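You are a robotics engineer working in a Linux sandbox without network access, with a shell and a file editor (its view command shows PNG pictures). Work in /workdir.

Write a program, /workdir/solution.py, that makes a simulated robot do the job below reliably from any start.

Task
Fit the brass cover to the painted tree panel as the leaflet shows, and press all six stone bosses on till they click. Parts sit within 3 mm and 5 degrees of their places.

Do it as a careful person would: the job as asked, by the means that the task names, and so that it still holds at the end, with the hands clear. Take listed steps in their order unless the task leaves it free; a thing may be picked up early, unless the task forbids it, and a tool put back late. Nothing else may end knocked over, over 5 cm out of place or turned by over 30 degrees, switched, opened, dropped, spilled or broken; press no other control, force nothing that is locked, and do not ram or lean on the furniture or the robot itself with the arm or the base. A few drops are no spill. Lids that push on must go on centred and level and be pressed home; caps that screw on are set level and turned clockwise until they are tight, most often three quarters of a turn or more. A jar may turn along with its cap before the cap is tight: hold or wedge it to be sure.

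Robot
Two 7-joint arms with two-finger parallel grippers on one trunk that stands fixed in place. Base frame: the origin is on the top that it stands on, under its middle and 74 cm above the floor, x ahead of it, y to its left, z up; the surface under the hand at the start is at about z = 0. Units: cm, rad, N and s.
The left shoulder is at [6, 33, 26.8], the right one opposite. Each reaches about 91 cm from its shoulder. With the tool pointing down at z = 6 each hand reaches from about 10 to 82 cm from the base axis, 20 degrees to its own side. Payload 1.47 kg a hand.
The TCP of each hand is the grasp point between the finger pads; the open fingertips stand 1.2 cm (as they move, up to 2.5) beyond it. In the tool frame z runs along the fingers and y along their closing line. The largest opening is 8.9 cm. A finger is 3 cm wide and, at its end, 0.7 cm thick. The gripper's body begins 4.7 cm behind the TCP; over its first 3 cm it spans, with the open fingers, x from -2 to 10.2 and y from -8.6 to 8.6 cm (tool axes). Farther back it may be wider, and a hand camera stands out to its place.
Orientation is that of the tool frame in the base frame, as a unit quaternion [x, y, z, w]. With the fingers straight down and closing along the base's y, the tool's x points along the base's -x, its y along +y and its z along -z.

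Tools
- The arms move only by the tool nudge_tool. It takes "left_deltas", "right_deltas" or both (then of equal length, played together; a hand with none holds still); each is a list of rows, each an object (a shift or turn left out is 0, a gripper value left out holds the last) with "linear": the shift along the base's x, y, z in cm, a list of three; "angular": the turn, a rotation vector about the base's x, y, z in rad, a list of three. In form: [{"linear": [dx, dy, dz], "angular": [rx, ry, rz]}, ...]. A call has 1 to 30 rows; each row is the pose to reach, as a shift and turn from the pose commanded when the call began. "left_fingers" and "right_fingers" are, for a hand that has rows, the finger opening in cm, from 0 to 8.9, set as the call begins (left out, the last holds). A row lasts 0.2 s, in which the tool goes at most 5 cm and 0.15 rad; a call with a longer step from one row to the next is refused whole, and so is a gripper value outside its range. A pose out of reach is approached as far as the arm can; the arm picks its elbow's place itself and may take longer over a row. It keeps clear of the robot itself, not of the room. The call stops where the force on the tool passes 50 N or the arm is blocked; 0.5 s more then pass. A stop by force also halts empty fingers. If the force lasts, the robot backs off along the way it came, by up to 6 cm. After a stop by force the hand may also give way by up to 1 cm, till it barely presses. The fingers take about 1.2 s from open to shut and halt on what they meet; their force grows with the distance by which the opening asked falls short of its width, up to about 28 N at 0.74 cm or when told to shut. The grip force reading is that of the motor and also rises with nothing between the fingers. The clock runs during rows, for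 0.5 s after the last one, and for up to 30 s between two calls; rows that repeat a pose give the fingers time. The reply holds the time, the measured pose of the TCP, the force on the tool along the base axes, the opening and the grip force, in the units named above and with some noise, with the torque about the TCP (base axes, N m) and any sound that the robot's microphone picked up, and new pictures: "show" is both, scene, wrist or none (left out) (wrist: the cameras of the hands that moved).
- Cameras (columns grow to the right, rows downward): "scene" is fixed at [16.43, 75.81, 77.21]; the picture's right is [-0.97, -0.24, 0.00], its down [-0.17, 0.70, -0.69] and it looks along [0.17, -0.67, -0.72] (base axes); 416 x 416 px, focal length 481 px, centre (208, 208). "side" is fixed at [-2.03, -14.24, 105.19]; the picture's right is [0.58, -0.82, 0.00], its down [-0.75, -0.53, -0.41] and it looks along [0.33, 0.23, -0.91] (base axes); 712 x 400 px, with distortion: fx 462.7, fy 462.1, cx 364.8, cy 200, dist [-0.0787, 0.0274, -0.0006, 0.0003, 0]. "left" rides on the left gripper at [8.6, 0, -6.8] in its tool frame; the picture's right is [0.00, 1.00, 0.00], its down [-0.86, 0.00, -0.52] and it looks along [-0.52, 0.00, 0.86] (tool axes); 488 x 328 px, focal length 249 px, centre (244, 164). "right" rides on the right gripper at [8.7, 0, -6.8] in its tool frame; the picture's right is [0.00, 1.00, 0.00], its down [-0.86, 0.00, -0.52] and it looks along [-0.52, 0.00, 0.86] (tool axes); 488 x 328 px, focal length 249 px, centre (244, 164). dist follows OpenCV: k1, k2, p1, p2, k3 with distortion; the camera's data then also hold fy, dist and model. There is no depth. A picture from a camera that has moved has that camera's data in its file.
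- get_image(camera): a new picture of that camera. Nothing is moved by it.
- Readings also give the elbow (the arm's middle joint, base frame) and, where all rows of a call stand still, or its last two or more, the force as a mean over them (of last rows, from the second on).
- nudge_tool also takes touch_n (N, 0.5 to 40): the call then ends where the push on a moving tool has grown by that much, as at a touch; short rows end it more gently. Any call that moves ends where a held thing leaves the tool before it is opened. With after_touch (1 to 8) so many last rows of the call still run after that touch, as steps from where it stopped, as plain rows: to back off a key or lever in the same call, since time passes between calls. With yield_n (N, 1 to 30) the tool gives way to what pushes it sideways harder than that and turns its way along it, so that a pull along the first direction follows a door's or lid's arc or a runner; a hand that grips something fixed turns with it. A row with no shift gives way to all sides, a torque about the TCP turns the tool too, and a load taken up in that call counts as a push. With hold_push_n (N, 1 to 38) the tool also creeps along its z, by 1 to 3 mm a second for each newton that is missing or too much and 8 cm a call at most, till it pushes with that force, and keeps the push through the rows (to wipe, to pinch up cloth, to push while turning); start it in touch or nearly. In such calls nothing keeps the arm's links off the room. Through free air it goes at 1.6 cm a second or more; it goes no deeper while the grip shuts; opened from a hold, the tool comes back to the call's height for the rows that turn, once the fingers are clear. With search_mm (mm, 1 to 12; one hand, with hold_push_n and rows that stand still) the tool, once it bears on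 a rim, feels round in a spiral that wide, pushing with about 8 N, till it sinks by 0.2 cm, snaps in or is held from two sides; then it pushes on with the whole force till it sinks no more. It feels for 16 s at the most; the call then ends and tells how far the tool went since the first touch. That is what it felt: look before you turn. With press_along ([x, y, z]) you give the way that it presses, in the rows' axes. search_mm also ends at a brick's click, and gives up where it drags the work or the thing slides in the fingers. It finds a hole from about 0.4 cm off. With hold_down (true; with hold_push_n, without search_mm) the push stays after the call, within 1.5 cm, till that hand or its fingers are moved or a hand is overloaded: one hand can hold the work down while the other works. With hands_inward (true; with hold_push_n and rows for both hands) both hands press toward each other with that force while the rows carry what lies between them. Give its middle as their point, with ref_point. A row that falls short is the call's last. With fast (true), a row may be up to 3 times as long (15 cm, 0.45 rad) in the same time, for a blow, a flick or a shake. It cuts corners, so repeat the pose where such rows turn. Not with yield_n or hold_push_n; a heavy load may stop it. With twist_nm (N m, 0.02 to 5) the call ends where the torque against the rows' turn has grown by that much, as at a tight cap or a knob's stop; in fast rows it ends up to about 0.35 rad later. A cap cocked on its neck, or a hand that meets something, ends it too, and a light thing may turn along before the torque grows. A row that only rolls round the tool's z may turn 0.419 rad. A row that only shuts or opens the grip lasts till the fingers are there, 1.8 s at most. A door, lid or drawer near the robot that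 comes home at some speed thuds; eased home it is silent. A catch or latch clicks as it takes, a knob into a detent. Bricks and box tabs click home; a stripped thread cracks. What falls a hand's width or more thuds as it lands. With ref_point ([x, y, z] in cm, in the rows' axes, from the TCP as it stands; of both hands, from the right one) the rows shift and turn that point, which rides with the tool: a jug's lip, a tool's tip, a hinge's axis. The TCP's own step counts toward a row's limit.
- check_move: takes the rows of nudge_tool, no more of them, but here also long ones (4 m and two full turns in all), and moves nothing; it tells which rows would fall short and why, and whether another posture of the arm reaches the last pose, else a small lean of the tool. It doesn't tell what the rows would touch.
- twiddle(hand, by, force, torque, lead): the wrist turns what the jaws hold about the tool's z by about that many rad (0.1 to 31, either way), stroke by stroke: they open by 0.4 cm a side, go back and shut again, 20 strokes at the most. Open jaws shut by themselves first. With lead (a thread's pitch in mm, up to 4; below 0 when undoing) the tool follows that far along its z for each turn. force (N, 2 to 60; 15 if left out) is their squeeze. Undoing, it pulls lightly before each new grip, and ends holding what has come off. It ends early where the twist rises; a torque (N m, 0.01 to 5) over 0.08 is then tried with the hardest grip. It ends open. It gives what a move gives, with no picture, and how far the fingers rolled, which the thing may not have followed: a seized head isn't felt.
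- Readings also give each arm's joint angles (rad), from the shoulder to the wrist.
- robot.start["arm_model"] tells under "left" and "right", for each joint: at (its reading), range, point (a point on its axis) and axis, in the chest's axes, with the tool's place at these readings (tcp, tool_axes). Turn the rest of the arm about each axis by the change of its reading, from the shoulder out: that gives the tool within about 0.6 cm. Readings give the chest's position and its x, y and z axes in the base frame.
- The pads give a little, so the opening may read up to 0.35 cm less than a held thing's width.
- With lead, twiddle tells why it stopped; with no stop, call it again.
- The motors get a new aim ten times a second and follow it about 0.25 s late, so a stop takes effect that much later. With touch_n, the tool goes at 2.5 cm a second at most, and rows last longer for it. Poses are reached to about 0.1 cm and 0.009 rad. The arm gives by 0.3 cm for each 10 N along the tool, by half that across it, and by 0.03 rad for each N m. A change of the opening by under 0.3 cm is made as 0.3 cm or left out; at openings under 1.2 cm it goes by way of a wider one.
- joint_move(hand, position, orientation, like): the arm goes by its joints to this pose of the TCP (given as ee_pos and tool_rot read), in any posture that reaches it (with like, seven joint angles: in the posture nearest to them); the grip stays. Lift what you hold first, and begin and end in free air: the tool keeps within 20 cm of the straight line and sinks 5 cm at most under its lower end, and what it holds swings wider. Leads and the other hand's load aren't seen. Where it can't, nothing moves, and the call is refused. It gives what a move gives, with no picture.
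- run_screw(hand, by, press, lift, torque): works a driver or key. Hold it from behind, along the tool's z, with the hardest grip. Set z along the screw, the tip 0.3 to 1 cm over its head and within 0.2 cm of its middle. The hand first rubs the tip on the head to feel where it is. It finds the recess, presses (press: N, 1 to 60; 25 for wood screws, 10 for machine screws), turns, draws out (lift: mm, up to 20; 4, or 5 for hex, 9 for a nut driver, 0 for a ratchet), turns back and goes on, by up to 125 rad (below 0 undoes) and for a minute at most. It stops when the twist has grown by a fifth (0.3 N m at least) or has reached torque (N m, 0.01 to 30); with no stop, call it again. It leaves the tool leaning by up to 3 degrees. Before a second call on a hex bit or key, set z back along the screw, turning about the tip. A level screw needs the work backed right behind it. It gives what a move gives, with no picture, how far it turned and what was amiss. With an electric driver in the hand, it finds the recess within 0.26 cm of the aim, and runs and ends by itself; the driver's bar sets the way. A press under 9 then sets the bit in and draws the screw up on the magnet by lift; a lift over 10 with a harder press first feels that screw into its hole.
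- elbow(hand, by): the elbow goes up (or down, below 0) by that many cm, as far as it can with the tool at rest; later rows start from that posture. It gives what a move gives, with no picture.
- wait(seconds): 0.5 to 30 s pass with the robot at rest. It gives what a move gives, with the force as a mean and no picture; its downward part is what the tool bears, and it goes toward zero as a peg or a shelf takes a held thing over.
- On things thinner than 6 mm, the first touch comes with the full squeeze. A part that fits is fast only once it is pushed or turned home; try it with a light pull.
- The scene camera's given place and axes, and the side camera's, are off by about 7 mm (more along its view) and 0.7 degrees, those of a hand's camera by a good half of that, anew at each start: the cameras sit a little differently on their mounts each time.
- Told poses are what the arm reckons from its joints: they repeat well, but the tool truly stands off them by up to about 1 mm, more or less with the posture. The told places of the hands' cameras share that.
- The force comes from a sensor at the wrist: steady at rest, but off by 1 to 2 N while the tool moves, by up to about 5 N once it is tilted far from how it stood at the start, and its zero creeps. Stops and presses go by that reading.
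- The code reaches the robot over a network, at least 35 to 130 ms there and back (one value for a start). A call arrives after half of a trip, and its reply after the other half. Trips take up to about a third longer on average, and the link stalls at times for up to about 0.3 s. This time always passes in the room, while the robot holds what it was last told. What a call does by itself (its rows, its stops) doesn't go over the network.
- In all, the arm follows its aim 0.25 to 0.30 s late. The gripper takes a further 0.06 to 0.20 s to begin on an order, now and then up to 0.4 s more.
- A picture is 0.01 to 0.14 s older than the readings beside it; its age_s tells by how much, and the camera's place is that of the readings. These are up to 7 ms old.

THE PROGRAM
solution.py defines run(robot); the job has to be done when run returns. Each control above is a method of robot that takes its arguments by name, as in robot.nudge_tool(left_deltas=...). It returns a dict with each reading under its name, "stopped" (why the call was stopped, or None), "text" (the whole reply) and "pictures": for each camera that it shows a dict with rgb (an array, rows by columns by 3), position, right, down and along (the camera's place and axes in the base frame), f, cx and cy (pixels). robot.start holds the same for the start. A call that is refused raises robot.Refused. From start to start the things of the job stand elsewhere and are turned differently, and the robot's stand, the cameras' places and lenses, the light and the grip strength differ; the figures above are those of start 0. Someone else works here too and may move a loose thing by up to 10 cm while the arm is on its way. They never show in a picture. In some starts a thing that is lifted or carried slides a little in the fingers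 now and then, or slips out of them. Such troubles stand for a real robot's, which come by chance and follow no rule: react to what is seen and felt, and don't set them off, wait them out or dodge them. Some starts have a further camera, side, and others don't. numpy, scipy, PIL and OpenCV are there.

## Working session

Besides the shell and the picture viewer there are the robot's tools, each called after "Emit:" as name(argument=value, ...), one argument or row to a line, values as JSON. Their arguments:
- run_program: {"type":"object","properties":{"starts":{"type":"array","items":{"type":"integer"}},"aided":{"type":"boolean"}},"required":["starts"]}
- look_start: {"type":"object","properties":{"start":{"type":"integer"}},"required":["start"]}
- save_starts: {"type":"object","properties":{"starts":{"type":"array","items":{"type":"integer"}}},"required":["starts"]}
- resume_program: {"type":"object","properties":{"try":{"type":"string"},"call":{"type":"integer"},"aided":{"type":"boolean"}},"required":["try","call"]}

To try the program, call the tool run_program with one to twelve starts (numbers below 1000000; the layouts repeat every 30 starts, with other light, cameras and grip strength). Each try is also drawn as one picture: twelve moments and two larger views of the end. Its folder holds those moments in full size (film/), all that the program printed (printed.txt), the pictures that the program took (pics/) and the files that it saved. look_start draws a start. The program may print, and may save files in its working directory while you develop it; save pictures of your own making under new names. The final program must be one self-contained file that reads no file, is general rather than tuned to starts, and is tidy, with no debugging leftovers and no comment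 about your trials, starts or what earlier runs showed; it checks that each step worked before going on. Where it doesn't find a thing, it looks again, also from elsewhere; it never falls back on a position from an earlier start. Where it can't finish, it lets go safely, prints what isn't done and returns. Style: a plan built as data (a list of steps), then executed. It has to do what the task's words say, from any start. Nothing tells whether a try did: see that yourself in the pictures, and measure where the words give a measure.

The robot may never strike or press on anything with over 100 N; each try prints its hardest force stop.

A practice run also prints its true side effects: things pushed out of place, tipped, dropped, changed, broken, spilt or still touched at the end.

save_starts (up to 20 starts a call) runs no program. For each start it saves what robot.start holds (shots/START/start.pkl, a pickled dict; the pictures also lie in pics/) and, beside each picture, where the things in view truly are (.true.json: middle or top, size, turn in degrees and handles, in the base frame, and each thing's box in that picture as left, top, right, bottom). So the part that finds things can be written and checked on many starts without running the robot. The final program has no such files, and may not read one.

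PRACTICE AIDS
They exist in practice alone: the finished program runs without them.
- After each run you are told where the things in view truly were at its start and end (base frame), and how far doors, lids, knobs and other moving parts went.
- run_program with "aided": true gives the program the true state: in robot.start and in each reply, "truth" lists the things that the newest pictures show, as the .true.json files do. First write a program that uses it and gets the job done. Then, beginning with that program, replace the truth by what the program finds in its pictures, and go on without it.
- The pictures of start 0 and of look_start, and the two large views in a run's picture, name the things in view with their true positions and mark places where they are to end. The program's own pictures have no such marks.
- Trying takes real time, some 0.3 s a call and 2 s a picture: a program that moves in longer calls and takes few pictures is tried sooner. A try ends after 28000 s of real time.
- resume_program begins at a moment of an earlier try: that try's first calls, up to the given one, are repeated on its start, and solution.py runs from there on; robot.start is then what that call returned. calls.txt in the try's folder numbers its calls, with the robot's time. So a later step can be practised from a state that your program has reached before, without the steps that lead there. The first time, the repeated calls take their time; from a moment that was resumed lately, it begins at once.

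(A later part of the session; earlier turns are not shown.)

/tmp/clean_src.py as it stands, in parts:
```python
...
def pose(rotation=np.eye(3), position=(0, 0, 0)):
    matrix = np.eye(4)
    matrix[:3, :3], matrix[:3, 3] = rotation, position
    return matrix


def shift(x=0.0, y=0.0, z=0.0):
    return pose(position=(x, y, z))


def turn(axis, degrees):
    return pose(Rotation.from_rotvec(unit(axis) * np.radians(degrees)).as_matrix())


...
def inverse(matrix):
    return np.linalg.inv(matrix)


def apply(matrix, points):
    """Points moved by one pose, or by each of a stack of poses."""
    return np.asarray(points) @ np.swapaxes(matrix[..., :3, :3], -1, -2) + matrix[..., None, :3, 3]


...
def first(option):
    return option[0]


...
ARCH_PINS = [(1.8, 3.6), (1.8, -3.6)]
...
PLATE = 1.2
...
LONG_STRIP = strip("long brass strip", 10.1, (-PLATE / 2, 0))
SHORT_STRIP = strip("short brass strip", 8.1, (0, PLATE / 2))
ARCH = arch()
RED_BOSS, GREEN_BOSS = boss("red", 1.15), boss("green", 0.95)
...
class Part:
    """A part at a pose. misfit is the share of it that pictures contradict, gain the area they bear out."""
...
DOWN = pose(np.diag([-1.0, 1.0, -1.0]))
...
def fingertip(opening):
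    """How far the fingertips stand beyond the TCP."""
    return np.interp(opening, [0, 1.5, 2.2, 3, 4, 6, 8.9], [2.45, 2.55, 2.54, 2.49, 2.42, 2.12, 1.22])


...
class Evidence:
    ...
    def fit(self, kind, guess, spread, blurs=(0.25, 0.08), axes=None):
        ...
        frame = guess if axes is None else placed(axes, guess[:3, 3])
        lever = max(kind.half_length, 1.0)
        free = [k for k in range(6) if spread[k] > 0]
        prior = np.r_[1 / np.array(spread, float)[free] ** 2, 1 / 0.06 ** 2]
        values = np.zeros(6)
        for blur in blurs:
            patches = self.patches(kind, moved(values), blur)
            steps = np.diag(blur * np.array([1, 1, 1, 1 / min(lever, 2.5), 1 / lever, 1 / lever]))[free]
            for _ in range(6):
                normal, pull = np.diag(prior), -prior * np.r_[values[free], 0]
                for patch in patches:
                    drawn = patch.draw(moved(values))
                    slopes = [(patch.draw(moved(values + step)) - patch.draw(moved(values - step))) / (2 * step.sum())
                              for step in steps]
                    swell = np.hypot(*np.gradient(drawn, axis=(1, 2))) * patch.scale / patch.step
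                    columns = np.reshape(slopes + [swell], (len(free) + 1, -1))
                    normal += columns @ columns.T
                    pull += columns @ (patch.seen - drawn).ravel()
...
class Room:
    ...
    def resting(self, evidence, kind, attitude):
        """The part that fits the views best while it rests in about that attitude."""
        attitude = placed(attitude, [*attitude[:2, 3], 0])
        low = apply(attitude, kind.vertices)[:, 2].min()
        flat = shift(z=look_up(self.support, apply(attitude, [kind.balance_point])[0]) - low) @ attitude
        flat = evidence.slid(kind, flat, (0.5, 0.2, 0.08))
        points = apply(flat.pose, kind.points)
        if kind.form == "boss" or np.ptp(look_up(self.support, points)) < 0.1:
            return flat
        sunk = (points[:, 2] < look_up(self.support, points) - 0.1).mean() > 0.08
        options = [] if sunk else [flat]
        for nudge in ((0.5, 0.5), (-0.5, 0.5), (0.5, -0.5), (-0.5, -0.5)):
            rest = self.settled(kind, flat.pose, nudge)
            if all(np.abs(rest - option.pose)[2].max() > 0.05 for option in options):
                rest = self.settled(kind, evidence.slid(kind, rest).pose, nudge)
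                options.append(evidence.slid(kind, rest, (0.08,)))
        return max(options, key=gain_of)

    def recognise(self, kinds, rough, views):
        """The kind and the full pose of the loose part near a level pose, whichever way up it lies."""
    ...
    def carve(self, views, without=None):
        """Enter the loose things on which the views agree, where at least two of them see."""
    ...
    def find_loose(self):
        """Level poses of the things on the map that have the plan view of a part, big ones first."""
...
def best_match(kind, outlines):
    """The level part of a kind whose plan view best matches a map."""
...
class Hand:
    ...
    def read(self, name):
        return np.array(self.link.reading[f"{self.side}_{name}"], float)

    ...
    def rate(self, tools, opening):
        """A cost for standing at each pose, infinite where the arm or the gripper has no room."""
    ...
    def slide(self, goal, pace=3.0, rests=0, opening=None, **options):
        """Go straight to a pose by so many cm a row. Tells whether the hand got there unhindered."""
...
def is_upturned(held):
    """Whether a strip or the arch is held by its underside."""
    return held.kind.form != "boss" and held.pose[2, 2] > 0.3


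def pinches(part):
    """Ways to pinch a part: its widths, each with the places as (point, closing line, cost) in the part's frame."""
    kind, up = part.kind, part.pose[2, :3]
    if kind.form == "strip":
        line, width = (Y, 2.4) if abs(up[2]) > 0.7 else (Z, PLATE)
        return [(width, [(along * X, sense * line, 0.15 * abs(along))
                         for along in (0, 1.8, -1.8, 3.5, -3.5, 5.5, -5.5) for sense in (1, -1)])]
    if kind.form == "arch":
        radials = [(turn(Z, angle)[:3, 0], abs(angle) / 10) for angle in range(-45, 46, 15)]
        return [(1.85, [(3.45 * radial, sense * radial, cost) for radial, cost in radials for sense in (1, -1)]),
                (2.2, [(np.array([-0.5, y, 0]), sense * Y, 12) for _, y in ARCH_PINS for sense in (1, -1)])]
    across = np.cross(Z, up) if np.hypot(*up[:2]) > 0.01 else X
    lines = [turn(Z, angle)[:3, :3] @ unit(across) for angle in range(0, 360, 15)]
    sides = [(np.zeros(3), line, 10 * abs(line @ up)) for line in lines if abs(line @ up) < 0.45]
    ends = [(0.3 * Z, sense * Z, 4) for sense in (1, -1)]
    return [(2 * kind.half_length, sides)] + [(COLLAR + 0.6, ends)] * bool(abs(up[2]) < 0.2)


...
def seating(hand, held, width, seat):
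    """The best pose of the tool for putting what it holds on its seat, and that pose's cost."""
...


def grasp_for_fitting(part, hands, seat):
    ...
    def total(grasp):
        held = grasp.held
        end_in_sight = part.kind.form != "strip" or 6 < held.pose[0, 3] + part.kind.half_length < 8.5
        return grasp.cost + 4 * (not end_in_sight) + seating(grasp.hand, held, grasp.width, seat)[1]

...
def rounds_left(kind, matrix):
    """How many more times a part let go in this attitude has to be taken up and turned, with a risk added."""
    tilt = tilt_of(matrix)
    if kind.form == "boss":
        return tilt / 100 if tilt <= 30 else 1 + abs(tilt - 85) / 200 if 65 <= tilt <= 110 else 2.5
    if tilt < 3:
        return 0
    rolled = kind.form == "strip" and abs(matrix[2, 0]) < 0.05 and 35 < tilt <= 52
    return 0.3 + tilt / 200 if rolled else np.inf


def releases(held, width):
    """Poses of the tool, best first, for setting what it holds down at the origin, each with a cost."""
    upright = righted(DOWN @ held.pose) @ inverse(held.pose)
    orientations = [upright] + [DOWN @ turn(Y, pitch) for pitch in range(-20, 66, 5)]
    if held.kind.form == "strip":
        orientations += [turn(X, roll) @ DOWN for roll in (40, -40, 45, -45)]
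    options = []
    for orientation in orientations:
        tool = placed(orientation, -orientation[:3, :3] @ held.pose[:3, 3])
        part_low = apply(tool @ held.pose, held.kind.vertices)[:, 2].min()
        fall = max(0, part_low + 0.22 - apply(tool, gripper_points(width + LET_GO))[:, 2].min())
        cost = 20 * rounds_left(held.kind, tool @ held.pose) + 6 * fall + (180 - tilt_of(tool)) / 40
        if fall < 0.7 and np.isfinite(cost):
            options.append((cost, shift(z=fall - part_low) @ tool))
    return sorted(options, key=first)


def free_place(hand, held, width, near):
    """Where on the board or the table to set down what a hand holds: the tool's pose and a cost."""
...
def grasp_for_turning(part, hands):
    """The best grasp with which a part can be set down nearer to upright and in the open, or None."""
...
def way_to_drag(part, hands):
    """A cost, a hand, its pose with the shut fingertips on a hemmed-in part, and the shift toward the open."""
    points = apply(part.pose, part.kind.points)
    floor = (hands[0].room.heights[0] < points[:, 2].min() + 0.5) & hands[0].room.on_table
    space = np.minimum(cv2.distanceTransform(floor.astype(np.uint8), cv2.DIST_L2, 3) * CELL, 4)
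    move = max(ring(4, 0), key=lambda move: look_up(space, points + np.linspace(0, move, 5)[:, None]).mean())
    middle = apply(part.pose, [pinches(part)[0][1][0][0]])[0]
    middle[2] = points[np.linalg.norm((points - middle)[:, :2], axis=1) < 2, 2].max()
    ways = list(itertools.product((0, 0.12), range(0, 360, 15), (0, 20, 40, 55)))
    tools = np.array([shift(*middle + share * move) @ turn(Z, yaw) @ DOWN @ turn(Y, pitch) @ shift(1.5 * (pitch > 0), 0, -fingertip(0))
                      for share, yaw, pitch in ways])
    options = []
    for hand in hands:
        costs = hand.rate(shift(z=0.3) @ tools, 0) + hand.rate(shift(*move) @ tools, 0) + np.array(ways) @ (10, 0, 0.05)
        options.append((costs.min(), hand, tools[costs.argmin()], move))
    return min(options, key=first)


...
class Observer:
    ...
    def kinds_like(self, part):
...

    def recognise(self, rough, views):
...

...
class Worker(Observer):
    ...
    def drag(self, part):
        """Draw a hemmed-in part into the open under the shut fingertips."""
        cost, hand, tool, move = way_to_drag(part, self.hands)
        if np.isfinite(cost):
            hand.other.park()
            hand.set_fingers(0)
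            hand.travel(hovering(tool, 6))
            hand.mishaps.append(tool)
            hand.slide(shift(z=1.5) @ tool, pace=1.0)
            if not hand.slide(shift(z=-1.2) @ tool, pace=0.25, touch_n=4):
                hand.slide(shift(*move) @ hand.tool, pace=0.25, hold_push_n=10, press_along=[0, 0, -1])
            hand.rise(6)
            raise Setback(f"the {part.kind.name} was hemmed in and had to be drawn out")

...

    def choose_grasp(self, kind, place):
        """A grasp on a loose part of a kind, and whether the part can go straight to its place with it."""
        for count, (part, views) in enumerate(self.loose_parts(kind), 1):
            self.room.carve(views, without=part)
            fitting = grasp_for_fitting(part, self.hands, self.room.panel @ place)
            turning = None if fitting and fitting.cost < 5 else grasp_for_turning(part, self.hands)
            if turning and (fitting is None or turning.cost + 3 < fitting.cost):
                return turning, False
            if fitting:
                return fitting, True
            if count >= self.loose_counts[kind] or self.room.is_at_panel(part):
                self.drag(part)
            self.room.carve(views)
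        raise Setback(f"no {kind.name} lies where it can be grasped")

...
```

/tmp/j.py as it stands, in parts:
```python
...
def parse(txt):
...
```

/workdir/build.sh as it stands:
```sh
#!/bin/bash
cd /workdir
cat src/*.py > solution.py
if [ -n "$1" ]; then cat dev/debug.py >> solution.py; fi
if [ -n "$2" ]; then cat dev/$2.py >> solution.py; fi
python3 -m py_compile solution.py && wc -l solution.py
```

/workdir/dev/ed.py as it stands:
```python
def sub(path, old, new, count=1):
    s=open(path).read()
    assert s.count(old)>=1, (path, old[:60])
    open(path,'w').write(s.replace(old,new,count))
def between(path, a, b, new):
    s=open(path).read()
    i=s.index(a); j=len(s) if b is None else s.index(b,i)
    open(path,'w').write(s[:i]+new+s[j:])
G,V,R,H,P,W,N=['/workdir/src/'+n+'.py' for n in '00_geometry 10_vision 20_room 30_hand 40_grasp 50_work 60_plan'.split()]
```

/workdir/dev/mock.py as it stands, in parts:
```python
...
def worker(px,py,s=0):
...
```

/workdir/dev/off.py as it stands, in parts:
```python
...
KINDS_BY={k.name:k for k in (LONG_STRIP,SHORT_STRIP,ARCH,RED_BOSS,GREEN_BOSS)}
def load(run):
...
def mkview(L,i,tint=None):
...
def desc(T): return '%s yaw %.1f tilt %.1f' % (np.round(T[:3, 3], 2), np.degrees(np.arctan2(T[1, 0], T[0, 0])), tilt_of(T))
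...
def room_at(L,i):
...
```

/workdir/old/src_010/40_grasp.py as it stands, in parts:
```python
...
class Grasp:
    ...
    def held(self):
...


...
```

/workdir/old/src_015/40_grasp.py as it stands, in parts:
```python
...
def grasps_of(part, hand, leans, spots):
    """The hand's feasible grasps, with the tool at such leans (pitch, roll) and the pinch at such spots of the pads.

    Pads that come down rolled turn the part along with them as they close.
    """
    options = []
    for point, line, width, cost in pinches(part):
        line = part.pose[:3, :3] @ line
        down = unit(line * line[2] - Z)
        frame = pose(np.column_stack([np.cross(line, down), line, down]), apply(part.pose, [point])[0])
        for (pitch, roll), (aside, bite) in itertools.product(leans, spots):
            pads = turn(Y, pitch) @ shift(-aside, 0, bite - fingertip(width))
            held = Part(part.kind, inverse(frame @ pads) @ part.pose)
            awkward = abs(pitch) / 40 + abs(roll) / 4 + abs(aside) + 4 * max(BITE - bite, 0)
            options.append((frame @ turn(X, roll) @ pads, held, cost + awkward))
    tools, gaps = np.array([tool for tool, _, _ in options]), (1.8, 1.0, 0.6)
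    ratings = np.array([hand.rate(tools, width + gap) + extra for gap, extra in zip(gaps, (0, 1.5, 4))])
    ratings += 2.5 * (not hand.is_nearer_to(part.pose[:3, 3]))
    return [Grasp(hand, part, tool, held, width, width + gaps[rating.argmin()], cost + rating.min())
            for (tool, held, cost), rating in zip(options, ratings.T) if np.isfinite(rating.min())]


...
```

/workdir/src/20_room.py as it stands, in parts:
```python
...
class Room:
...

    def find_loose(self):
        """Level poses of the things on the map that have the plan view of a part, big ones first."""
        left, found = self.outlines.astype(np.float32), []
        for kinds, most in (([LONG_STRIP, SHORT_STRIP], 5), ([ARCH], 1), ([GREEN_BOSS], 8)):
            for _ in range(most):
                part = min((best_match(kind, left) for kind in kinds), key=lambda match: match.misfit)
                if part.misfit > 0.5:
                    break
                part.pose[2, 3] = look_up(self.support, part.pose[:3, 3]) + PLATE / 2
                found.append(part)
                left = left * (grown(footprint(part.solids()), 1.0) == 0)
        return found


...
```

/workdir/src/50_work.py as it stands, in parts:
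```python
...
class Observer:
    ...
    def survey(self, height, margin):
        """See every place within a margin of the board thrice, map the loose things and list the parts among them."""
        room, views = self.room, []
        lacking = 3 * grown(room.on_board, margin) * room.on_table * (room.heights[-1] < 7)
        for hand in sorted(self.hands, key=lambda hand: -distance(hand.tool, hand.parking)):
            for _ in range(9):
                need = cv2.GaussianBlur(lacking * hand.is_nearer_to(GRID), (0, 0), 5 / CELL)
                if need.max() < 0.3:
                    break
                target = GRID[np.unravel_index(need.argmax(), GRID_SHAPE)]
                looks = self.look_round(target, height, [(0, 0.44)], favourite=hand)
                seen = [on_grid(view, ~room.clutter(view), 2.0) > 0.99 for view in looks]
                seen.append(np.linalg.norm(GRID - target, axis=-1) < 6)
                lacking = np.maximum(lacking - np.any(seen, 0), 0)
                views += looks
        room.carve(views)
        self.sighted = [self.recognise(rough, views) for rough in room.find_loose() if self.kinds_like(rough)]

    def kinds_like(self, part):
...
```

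View /workdir/v.png

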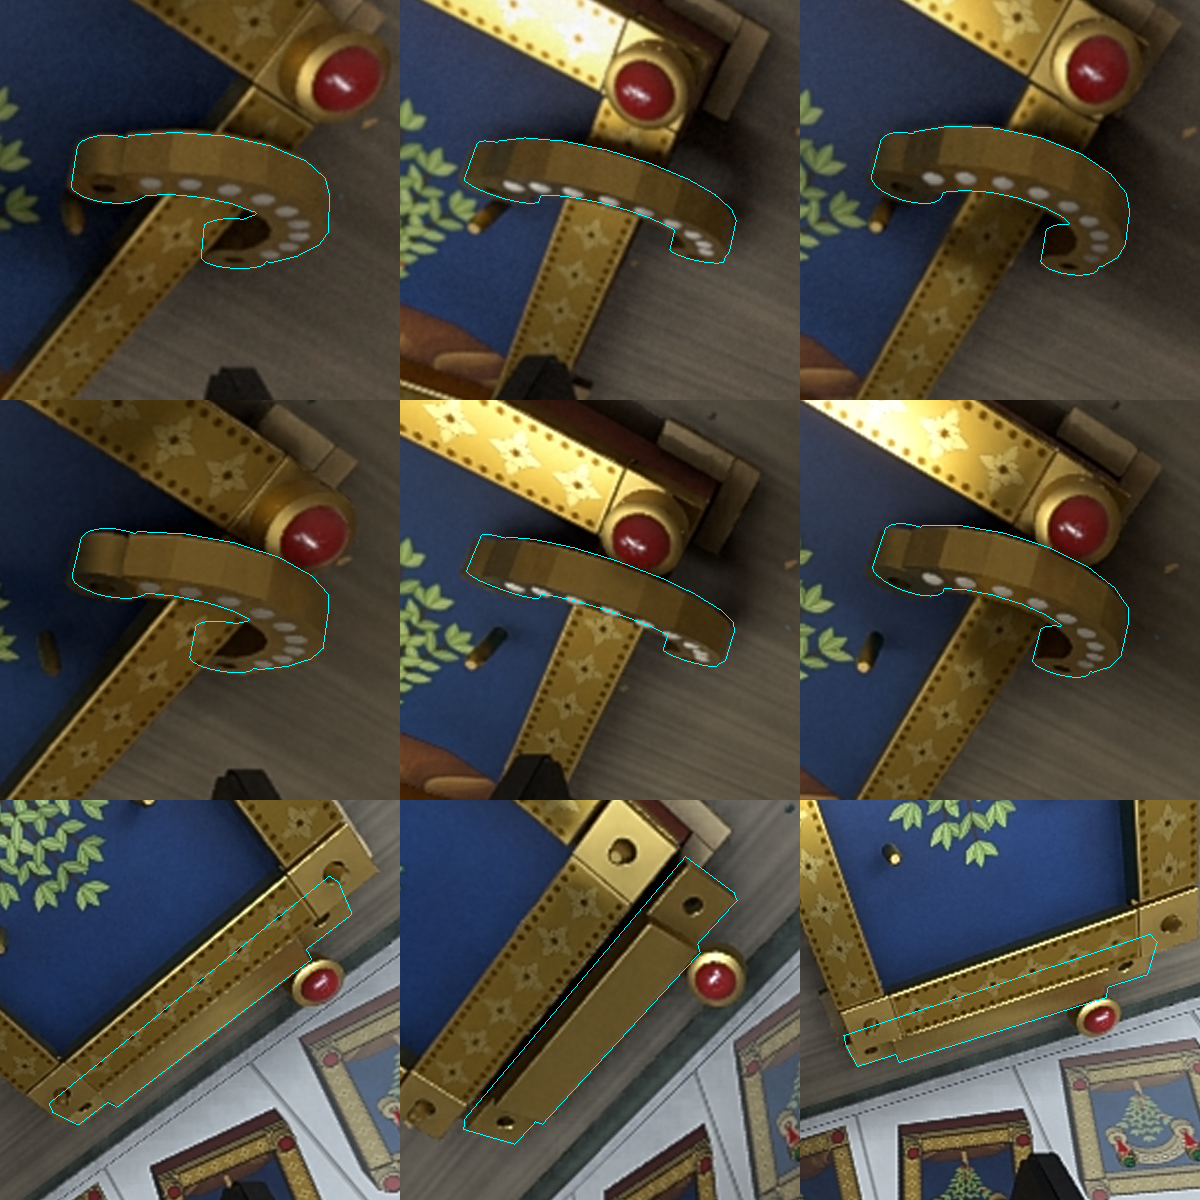

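```bash
cd /workdir && python3 - <<'E'
exec(open('dev/ed.py').read())
sub(P,'''        radials = [(turn(Z, angle)[:3, 0], abs(angle) / 10) for angle in range(-45, 46, 15)]
        return [(1.85, [(3.45 * radial, sense * radial, cost) for radial, cost in radials for sense in (1, -1)]),
                (2.2, [(np.array([-0.5, y, 0]), sense * Y, 12) for _, y in ARCH_PINS for sense in (1, -1)])]
''','''        radials = [(turn(Z, angle)[:3, 0], abs(angle) / 10) for angle in range(-45, 46, 15)]
        band = [(3.45 * radial, sense * radial, cost) for radial, cost in radials for sense in (1, -1)]
        eyes = [(y * Y - 0.5 * X, sense * Y, 12) for _, y in ARCH_PINS for sense in (1, -1)]
        faces = [(3.6 * radial, sense * Z, cost) for radial, cost in radials for sense in (1, -1)]
        return [(1.85, band), (2.2, eyes)] + [(PLATE + 0.1, faces)] * bool(abs(up[2]) < 0.85)
''')
sub(P,'''    rolled = kind.form == "strip" and abs(matrix[2, 0]) < 0.05 and 35 < tilt <= 52
''','''    rolled = (kind is ARCH or abs(matrix[2, 0]) < 0.05) and 35 < tilt <= 52
''')
sub(P,'''    if held.kind.form == "strip":
        orientations +=''','''    if held.kind.form != "boss":
        orientations +=''')
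sub(P,'''        return grasp.cost + 4 * (not end_in_sight) + seating(grasp.hand, held, grasp.width, seat)[1]''','''        return grasp.cost + 4 * (not end_in_sight) + 0.6 * seating(grasp.hand, held, grasp.width, seat)[1]''')
between(P,'    middle = apply(part.pose, [pinches(part)[0][1][0][0]])[0]','    options = []\n    for hand in hands:\n        costs = hand.rate(shift(z=0.3)','''    ways = list(itertools.product(pinches(part)[0][1][::2], (0, 0.12), range(0, 360, 30), (0, 25, 50)))
    tools = np.array([shift(*apply(part.pose, [point])[0] + 0.6 * Z + share * move) @ turn(Z, yaw) @ DOWN @ turn(Y, pitch)
                      @ shift(1.5 * (pitch > 0), 0, -fingertip(0)) for (point, _, _), share, yaw, pitch in ways])
    awkward = [3 * cost + 10 * share + pitch / 20 for (_, _, cost), share, _, pitch in ways]
''')
sub(P,'''+ np.array(ways) @ (10, 0, 0.05)''','+ awkward')
sub(W,'''            hand.slide(shift(z=1.5) @ tool, pace=1.0)
            if not hand.slide(shift(z=-1.2) @ tool, pace=0.25, touch_n=4):''','''            hand.slide(shift(z=3) @ tool, pace=1.0)
            if not hand.slide(shift(z=-1) @ tool, pace=0.25, touch_n=4):''')
sub(W,'''    def choose_grasp(self, kind, place):
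        """A grasp on a loose part of a kind, and whether the part can go straight to its place with it."""''','''    def choose_grasp(self, kind, place, picky):
        """A grasp on a loose part of a kind, and whether the part can go straight to its place with it.

        If picky, a part that can only just be grasped so is first moved to a better place.
        """''')
sub(W,'''            turning = None if fitting and fitting.cost < 5 else grasp_for_turning(part, self.hands)''','''            turning = None if fitting and (fitting.cost < 5 or not picky) else grasp_for_turning(part, self.hands)''')
sub(W,'''        for _ in range(6):
            grasp, fits = self.choose_grasp(kind, place)''','''        for moves in range(6):
            grasp, fits = self.choose_grasp(kind, place, picky=moves == 0)''')
E
cat > /tmp/t6.py <<'E'
exec(open('/workdir/dev/off.py').read()); exec(open('/workdir/dev/mock.py').read())
for key,k in (('24.1',212),('24.8',193),('24.8',197),('24.6',78)):
    L=load(key); f=L['fits'][k]; part=Part(KINDS_BY[f['kind']],f['pose']); vs=[mkview(L,i) for i in f['views']]
    w=worker(*L['panel'][:2,3]); room=room_at(L,f['views'][0]); w.room=w.left.room=w.right.room=room
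    room.carve(vs,without=part)
    t=time.time(); g=grasp_for_turning(part,w.hands)
    print(key,k,g and (g.hand.side,desc(g.tool),desc(g.held.pose),g.width,g.opening,round(g.cost,1)),'%.1fs'%(time.time()-t))
    if g and not is_upturned(g.held):
        T,c=free_place(g.hand,g.held,g.width,part.pose[:3,3]); print('   ',desc(T),desc(T@g.held.pose),c)
    t=time.time(); c,h,T,m=way_to_drag(part,w.hands); print('   drag',c,h.side,desc(T),m,'%.1fs'%(time.time()-t))
for key,first_view in (('24.1',425),('24.8',385)):
    L=load(key)
    i0=[i for i,e in enumerate(L['views']) if e['held'] and e['held'][0]=='brass arch'][-1]+2
    n=len(L['views']); print(key,i0,n)
    for a in range(i0,n-15,19):
        room=room_at(L,a); room.carve([mkview(L,i) for i in range(a,min(n,a+19))])
        m=best_match(ARCH,room.outlines.astype(np.float32)); print('   ',a,'%.2f'%m.misfit,desc(inverse(room.panel)@m.pose))
E
python3 /tmp/t6.py
```

```text
24.1 212 None 0.8s
   drag 0.012425223581068297 left [ 36.48 -13.14   8.58] yaw -60.0 tilt 180.0 [-0. -4.  0.] 0.4s
24.8 193 None 0.9s
   drag 1.0534066883242779 left [42.81 -8.07  8.67] yaw -60.0 tilt 180.0 [-1.04 -3.86  0.  ] 0.4s
24.8 197 ('left', '[ 40.27 -11.48   5.26] yaw 45.7 tilt 143.7', '[ 1.   -3.45  2.25] yaw 45.3 tilt 171.1', 1.85, 2.85, np.float64(18.8)) 1.8s
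    [ 36.19 -12.67   4.17] yaw -60.0 tilt 171.1 [ 39.5 -11.5   1.8] yaw -105.0 tilt 0.0 0.5989890158529199
   drag 0.3520275477083921 left [42.62 -8.24  8.55] yaw -60.0 tilt 180.0 [-1.04 -3.86  0.  ] 0.4s
24.6 78 None 0.7s
   drag 4.697159144432761 left [ 47.92 -11.09   5.27] yaw 180.0 tilt 180.0 [ 2.   -3.46  0.  ] 0.2s
24.1 424 571
    424 0.54 [ 2.23 -7.07  0.  ] yaw 11.6 tilt 0.0
    443 0.48 [ 2.23 -7.07  0.  ] yaw 11.6 tilt 0.0
    462 0.55 [ 2.23 -7.32  0.  ] yaw 11.6 tilt 0.0
    481 0.59 [ 2.73 -7.57  0.  ] yaw -12.4 tilt 0.0
    500 0.55 [ 2.48 -7.57  0.  ] yaw -12.4 tilt 0.0
    519 0.56 [ 2.98 -7.57  0.  ] yaw -6.4 tilt 0.0
    538 0.52 [ 2.23 -7.32  0.  ] yaw 11.6 tilt 0.0
24.8 371 486
    371 0.51 [ 3.93 -6.81  0.  ] yaw -12.1 tilt 0.0
    390 0.53 [ 3.93 -6.81  0.  ] yaw -12.1 tilt 0.0
    409 0.55 [ 4.18 -6.81  0.  ] yaw -6.1 tilt 0.0
    428 0.52 [ 3.93 -6.81  0.  ] yaw -12.1 tilt 0.0
    447 0.55 [ 3.68 -6.81  0.  ] yaw -24.1 tilt 0.0
    466 0.49 [ 3.18 -7.81  0.  ] yaw 23.9 tilt 0.0
```

```bash
cd /workdir && python3 - <<'E'
exec(open('dev/ed.py').read())
sub(P,'''        faces = [(3.6 * radial, sense * Z, cost) for radial, cost in radials for sense in (1, -1)]
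        return [(1.85, band), (2.2, eyes)] + [(PLATE + 0.1, faces)] * bool(abs(up[2]) < 0.85)
''','''        return [(1.85, band), (2.2, eyes)]
''')
sub(P,'''    rolled = (kind is ARCH or abs(matrix[2, 0]) < 0.05) and 35 < tilt <= 52
''','''    rolled = kind.form == "strip" and abs(matrix[2, 0]) < 0.05 and 35 < tilt <= 52
''')
sub(P,'''    if held.kind.form != "boss":
        orientations +=''','''    if held.kind.form == "strip":
        orientations +=''')
between(R,'    def find_loose(self):','                part.pose[2, 3] = look_up','''    def find_loose(self, wanted):
        """Level poses of the things on the map that have the plan view of a wanted kind, big ones first."""
        left, found = self.outlines.astype(np.float32), []
        for kinds, most, limit in (({LONG_STRIP, SHORT_STRIP}, 5, 0.55), ({ARCH}, 1, 0.65), ({GREEN_BOSS}, 8, 0.5)):
            for _ in range(most if kinds & wanted else 0):
                part = min((best_match(kind, left) for kind in kinds & wanted), key=lambda match: match.misfit)
                if part.misfit > limit:
                    break
''')
sub(W,'''        self.sighted = [self.recognise(rough, views) for rough in room.find_loose() if self.kinds_like(rough)]
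''','''        wanted = {kind for kind, count in self.loose_counts.items() if count}
        self.sighted = [self.recognise(rough, views) for rough in room.find_loose(wanted)]
''')
E
python3 dev/mkresume.py 24.1 8 1 && ./build.sh dev resume
```

```text
try 024_start1 call 1294 t 2057 DROPPED brass arch from [ 6.2 -7.2] to ([4.5, -7.5, 4.6], -95.0, 45)
1948 solution.py
```

Emit:
resume_program(
  try="024_start1",
  call=1294,
  aided=true,
)

```text
start 1: the program ran to its end; ended at 2260 s after 144 calls; force stops 0; side effects: none; picture: runs/025_start1/film.png
truly, at the start (base frame, cm): long brass strip middle [32.9, 12.0, 1.8], turned 0.0 degrees; long brass strip middle [47.6, 34.6, 1.2], turned -78.0 degrees; short brass strip middle [41.9, -29.5, 1.8], turned -90.0 degrees; short brass strip middle [35.9, -29.5, 1.8], turned -90.0 degrees; brass arch middle [17.6, -20.5, 1.8], turned 142.0 degrees; red stone boss middle [20.6, 6.7, 2.2], turned -68.0 degrees; red stone boss middle [22.4, 31.5, 2.2], turned -44.0 degrees; red stone boss middle [14.5, 16.1, 1.4], turned 14.0 degrees; red stone boss middle [28.7, 33.3, 2.2], turned 17.0 degrees; green stone boss middle [40.4, 21.1, 2.2], turned 165.0 degrees; green stone boss middle [12.8, 5.7, 0.9], turned 43.0 degrees; brass cover leaflet middle [56.9, -5.0, 13.3], turned -90.0 degrees; painted tree panel middle [30.9, -5.0, 3.5], turned -90.0 degrees; brass cover work board middle [30.9, -5.0, 1.0], turned -90.0 degrees
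truly, at the end (base frame, cm): long brass strip middle [30.8, -11.7, 4.2], turned -180.0 degrees; long brass strip middle [30.7, 2.0, 4.2], turned 0.0 degrees; short brass strip middle [39.7, -4.8, 4.2], turned -90.0 degrees; short brass strip middle [21.8, -4.9, 4.2], turned -89.0 degrees; brass arch middle [34.1, -4.9, 4.2], turned -90.0 degrees; red stone boss middle [39.6, -11.8, 5.8], turned -146.0 degrees; red stone boss middle [21.8, -11.8, 5.8], turned -123.0 degrees; red stone boss middle [21.8, 2.0, 5.8], turned 39.0 degrees; red stone boss middle [39.6, 2.0, 5.8], turned -53.0 degrees; green stone boss middle [40.2, 21.1, 2.2], turned 165.0 degrees; green stone boss middle [12.8, 5.7, 0.9], turned 43.0 degrees
```

```bash
cd /workdir; grep -v "joint [lr]  -> \| SUR#" runs/025_start1/printed.txt | cut -c1-180 | head -50
```

```text
STEP restore t2057
ROOM panel [30.89 -5.03  0.  ] yaw 0.0 tilt 0.0 leaflet [16.29  0.05]
STEP lay the arch t2057
   .1 t2059 nudge r {'right_fingers': 8.9} -> [36.95, -11.97, 16.88] F[0.7, -2.0, -0.3] w8.84 
   .21 t2086 nudge l {'left_fingers': 8.9} -> [34.35, 56.75, 41.99] F[0.3, 0.6, -0.1] w8.87 
 REC#3 brass arch v17 [ 33.93 -12.09   3.34] yaw -22.3 tilt 44.7 misfit 0.043 gain 0.50 TRUE [0.09 0.17 0.26] brass a yaw -95.0 tilt 45
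   .47 t2122 nudge l {'left_fingers': 0.0} -> [34.41, 56.83, 41.97] F[0.5, 0.5, 0.1] w0.00 
   .51 t2129 nudge l  -> [36.39, -13.25, 11.49] F[0.2, 0.5, 0.3] w0.00 
   .52 t2133 nudge l {'touch_n': 4} -> [36.42, -13.18, 8.44] F[0.2, 0.8, 1.5] w0.00 stopped in row 15 (left hand): the force on the tool changed by as muc
   .53 t2137 nudge l {'hold_push_n': 10, 'press_along': [0, 0, -1]} -> [36.4, -17.17, 5.87] F[0.3, 0.8, 0.1] w0.00 
   .54 t2138 nudge l  -> [36.39, -17.14, 11.86] F[0.4, 0.4, -0.3] w0.00 
SETBACK the brass arch was hemmed in and had to be drawn out
lay the arch: the brass arch was hemmed in and had to be drawn out
   .55 t2140 nudge l {'left_fingers': 8.9} -> [36.41, -17.15, 11.86] F[0.4, 0.6, 0.0] w8.87 
 REC#7 brass arch v38 [ 35.21 -16.49   3.74] yaw -39.0 tilt 29.7 misfit 0.036 gain 0.83 TRUE [-0.06  0.02  0.13] brass a yaw -137.0 tilt 30
 FREE ('[ 38.51 -20.48   4.38] yaw -100.0 tilt 165.0', '[ 35.   -20.5    2.02] yaw -10.0 tilt 2.7') 1.7
PICK right brass arch tool [ 38.43 -19.1    4.55] yaw -129.0 tilt 155.8 held [0.   3.45 2.45] yaw -90.0 tilt 162.3 open 2.9 cost 2.7
   .101 t2200 nudge r {'right_fingers': 2.85} -> [33.99, -17.0, 14.99] F[0.6, -1.7, -0.2] w2.81 
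 FIT#8 brass arch [41] [ 35.16 -16.51   3.74] yaw -42.2 tilt 29.7 moved [-0.03 -0.05  0.  ] [ 1.3 -0.9 -2.7] misfit 0.041 gain 0.60
   .105 t2205 nudge r  -> [38.29, -19.14, 7.0] F[0.6, -1.4, -0.3] w2.81 
   .106 t2207 nudge r {'touch_n': 6} -> [38.25, -19.2, 4.54] F[0.7, -1.5, 0.1] w2.81 
   .107 t2208 nudge r {'right_fingers': 0.0} -> [38.25, -19.2, 4.53] F[0.6, -1.4, 0.0] w1.96 
   .108 t2209 nudge r  -> [38.17, -19.18, 7.05] F[0.7, -1.2, -0.7] w1.96 
   .109 t2211 nudge r  -> [39.54, -20.38, 11.5] F[0.8, -1.4, -0.4] w1.96 
 FIT#9 brass arch [42] [ 36.61 -17.61  10.74] yaw -43.6 tilt 29.8 moved [ 0.04  0.17 -0.  ] [-0.   0.  -1.5] misfit 0.006 gain 0.19
 HOLD brass arch v42 () changed [-0.17 -0.04 -0.05] tilt 29.8 ERR(tool) [-0.04  0.01 -0.03] brass a yaw -139.0 tilt 28
 FREE ('[ 39.78 -19.46   4.36] yaw -80.0 tilt 165.0', '[ 36.5  -20.5    2.02] yaw 8.5 tilt 2.7') 1.6
   .113 t2216 nudge r  -> [39.73, -19.35, 6.88] F[0.5, -1.4, -0.2] w1.96 
   .114 t2218 nudge r {'touch_n': 3} -> [39.79, -19.38, 4.37] F[0.5, -1.6, -0.3] w1.96 
   .115 t2219 nudge r {'right_fingers': 2.65} -> [39.78, -19.38, 4.35] F[0.6, -1.5, -0.2] w2.65 
   .116 t2221 nudge r  -> [39.72, -18.74, 6.8] F[0.5, -1.5, 0.0] w2.65 
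   .117 t2223 nudge r  -> [39.66, -18.75, 11.75] F[0.5, -1.4, -0.3] w2.65 
   .118 t2225 nudge r {'right_fingers': 8.9} -> [39.67, -18.73, 11.8] F[0.6, -1.4, -0.1] w8.87 
 REC#10 brass arch v43 [ 36.57 -20.53   1.8 ] yaw 8.8 tilt 0.0 misfit 0.018 gain 0.96 TRUE [ 0.04 -0.02  0.  ] brass a yaw -81.0 tilt 0
PICK right brass arch tool [ 39.98 -20.     4.04] yaw 98.8 tilt 180.0 held [-0.   -3.45  2.24] yaw 90.0 tilt 180.0 open 3.7 cost 0.5
   .125 t2231 nudge r {'right_fingers': 3.65} -> [36.47, -19.0, 13.24] F[0.5, -1.4, 0.1] w3.67 
 FIT#11 brass arch [46] [ 36.56 -20.59   1.8 ] yaw 9.4 tilt 0.0 moved [-0.02 -0.05  0.  ] [0.  0.  0.6] misfit 0.005 gain 0.77
   .129 t2238 nudge r  -> [39.97, -19.99, 6.45] F[0.4, -1.7, 0.0] w3.67 
   .130 t2240 nudge r {'touch_n': 6} -> [39.99, -19.89, 4.12] F[0.3, -1.6, 0.1] w3.67 
   .131 t2241 nudge r {'right_fingers': 0.0} -> [39.99, -19.89, 4.12] F[0.7, -1.7, 0.1] w1.93 
   .132 t2243 nudge r  -> [39.96, -19.89, 6.66] F[0.4, -1.3, -0.4] w1.93 
   .133 t2244 nudge r  -> [40.01, -19.92, 10.85] F[0.4, -1.7, -0.7] w1.93 
 FIT#12 brass arch [47] [ 36.66 -20.59   8.5 ] yaw 9.2 tilt 0.3 moved [ 0.06  0.02 -0.02] [-0.1 -0.  -0.3] misfit 0.005 gain 0.71
 HOLD brass arch v47 () changed [0.02 0.06 0.02] tilt 0.3 ERR(tool) [0.03 0.05 0.01] brass a yaw -81.0 tilt 0
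 HOVER brass arch v48 ERR(tool) [0.07 0.03 0.03] brass a yaw -90.0 tilt 0
 PANEL v48 [30.65 -4.88  0.  ] yaw 0.4 tilt 0.0
   .137 t2247 nudge r  -> [35.92, -4.8, 9.6] F[0.6, -1.5, -0.9] w1.93 
   .138 t2248 nudge r  -> [35.84, -4.69, 9.03] F[0.5, -1.6, -0.4] w1.93 
   .139 t2254 nudge r {'touch_n': 7} -> [35.89, -4.72, 6.52] F[0.3, -1.6, 0.2] w1.93 stopped in row 25 (right hand): the force on the tool changed by as mu
 DEPTH True [ 0.03  0.01 -0.02]
```

```bash
cd /workdir && ./build.sh && awk 'length>120{print FILENAME": "FNR": "$0}' src/*.py; python3 -m pyflakes solution.py 2>&1 | head; python3 - <<'E'
import ast,re
s=open('/workdir/solution.py').read(); t=ast.parse(s)
names=[]
for n in ast.walk(t):
    if isinstance(n,(ast.FunctionDef,ast.ClassDef)): names.append(n.name)
for n in t.body:
    if isinstance(n,ast.Assign):
        names+= [x.id for tg in n.targets for x in ast.walk(tg) if isinstance(x,ast.Name)]
print([n for n in names if len(re.findall(r'\b'+n+r'\b',s))<2])
E
sed -n '/^def meeting/,$p' src/40_grasp.py
```

```text
1801 solution.py
src/20_room.py: 324:         trunk = [shoulder * (1, 1, share) for share in (0.2, 0.45, 0.7)] + [shoulder + 6.5 * axes[:, 1] * side for side in (1, -1)]
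src/30_hand.py: 110:         """Whether the joints can go evenly from one posture to another; near its ends the way may be as tight as they."""
src/30_hand.py: 128:         """The postures of clear ways to a pose, direct or over one or two higher stations: wide and short ones first."""
src/40_grasp.py: 72:             cost += abs(pitch) / 40 + abs(roll) / 4 + abs(aside) * min(part.kind.half_length, 4) + 4 * max(BITE - bite, 0)
src/40_grasp.py: 173:                 costs = cost + giving + sum(giver.other.rate(poses @ grip @ shift(z=-back), span + 1.8) for back in (0, 9))
src/40_grasp.py: 176:                     grasp = Grasp(giver.other, part, part.pose @ grip, Part(held.kind, inverse(grip)), span, span + 1.8, cost)
src/40_grasp.py: 194:                 outcomes[key] = min([cost for cost, _ in releases(held, grasp.width)] + [40 if is_upturned(held) else np.inf])
src/40_grasp.py: 210:     tools = np.array([shift(*apply(part.pose, [point])[0] + 0.6 * Z + share * move) @ turn(Z, yaw) @ DOWN @ turn(Y, pitch)
src/50_work.py: 71:         for pitches, zoom, spread in (((0, 15, -15, 30), 1, 1), ((0, 20, 35, 45), 1.25, 0.55), ((20, 40, 55), 1.6, 0.3)):
src/50_work.py: 122:             views = self.look_round(position, 18, [(0.38, 0.5), (-0.38, 0.5), (0, 0.4 if sighted.kind is ARCH else 0.15)])
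python3.13: No module named pyflakes
['run', '__post_init__']
def meeting(giver, held, width):
    """Where a hand shows an upturned part's top to the other: the other's grasp, or None, and a cost."""
    facing = turn(X, 90 if giver.side == "left" else -90)
    poses = np.array([shift(*spot) @ turn(Z, yaw) @ facing @ turn(Z, spin) for spin in range(0, 360, 90)
                      for spot in box((30, 38), (-6, 0, 6), (20, 26)) for yaw in (0, 30, -30)])
    giving = giver.rate(poses @ inverse(held.pose), width + LET_GO)
    taken, best = apply(inverse(held.pose), [fingertip(width) * Z])[0], (None, np.inf)
    for span, places in pinches(Part(held.kind, np.eye(4))):
        for point, line, cost in places:
            if np.linalg.norm(point - taken) > 5:
                grip = pinch_frame(point, line) @ shift(z=BITE - fingertip(span))
                costs = cost + giving + sum(giver.other.rate(poses @ grip @ shift(z=-back), span + 1.8) for back in (0, 9))
                if costs.min() < best[1]:
                    part = Part(held.kind, poses[costs.argmin()])
                    grasp = Grasp(giver.other, part, part.pose @ grip, Part(held.kind, inverse(grip)), span, span + 1.8, cost)
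                    best = (grasp, costs.min())
    return best


def grasp_for_turning(part, hands):
    """The best grasp with which a part can be set down nearer to upright and in the open, or None."""
    spots = [(0, BITE), (0, 0.6), (0, 0.1)] + [(aside, bite) for aside in (-1.0, 1.0) for bite in (0.1, 0.3, 0.5)]
    leans = [(pitch, 0) for pitch in (0, -10, -20, 10, 20, 35, 50, 60)]
    if part.kind.form == "strip":
        spots += [(0, -0.1)]
        leans += [(pitch, roll) for pitch in (0, 20) for roll in (6, -6, 12, -12)]
    ranked, outcomes = [], {}
    for hand in hands:
        for grasp in grasps_of(part, hand, leans, spots):
            held = grasp.held
            key = tuple(np.round(np.r_[held.pose[:3, 2:].ravel(), abs(held.pose[0, 0])], 1))
            if key not in outcomes:
                outcomes[key] = min([cost for cost, _ in releases(held, grasp.width)] + [40 if is_upturned(held) else np.inf])
            ranked.append((grasp.cost + outcomes[key], grasp))
    for cost, grasp in sorted(ranked, key=first)[:8]:
        hold = (grasp.hand, grasp.held, grasp.width)
        if np.isfinite(cost + (meeting(*hold) if is_upturned(grasp.held) else free_place(*hold, part.pose[:3, 3]))[1]):
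            return grasp
    return None


def way_to_drag(part, hands):
    """A cost, a hand, its pose with the shut fingertips on a hemmed-in part, and the shift toward the open."""
    points = apply(part.pose, part.kind.points)
    floor = (hands[0].room.heights[0] < points[:, 2].min() + 0.5) & hands[0].room.on_table
    space = np.minimum(cv2.distanceTransform(floor.astype(np.uint8), cv2.DIST_L2, 3) * CELL, 4)
    move = max(ring(4, 0), key=lambda move: look_up(space, points + np.linspace(0, move, 5)[:, None]).mean())
    ways = list(itertools.product(pinches(part)[0][1][::2], (0, 0.12), range(0, 360, 30), (0, 25, 50)))
    tools = np.array([shift(*apply(part.pose, [point])[0] + 0.6 * Z + share * move) @ turn(Z, yaw) @ DOWN @ turn(Y, pitch)
                      @ shift(1.5 * (pitch > 0), 0, -fingertip(0)) for (point, _, _), share, yaw, pitch in ways])
    awkward = [3 * cost + 10 * share + pitch / 20 for (_, _, cost), share, _, pitch in ways]
    options = []
    for hand in hands:
        costs = hand.rate(shift(z=0.3) @ tools, 0) + hand.rate(shift(*move) @ tools, 0) + awkward
        options.append((costs.min(), hand, tools[costs.argmin()], move))
    return min(options, key=first)
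```

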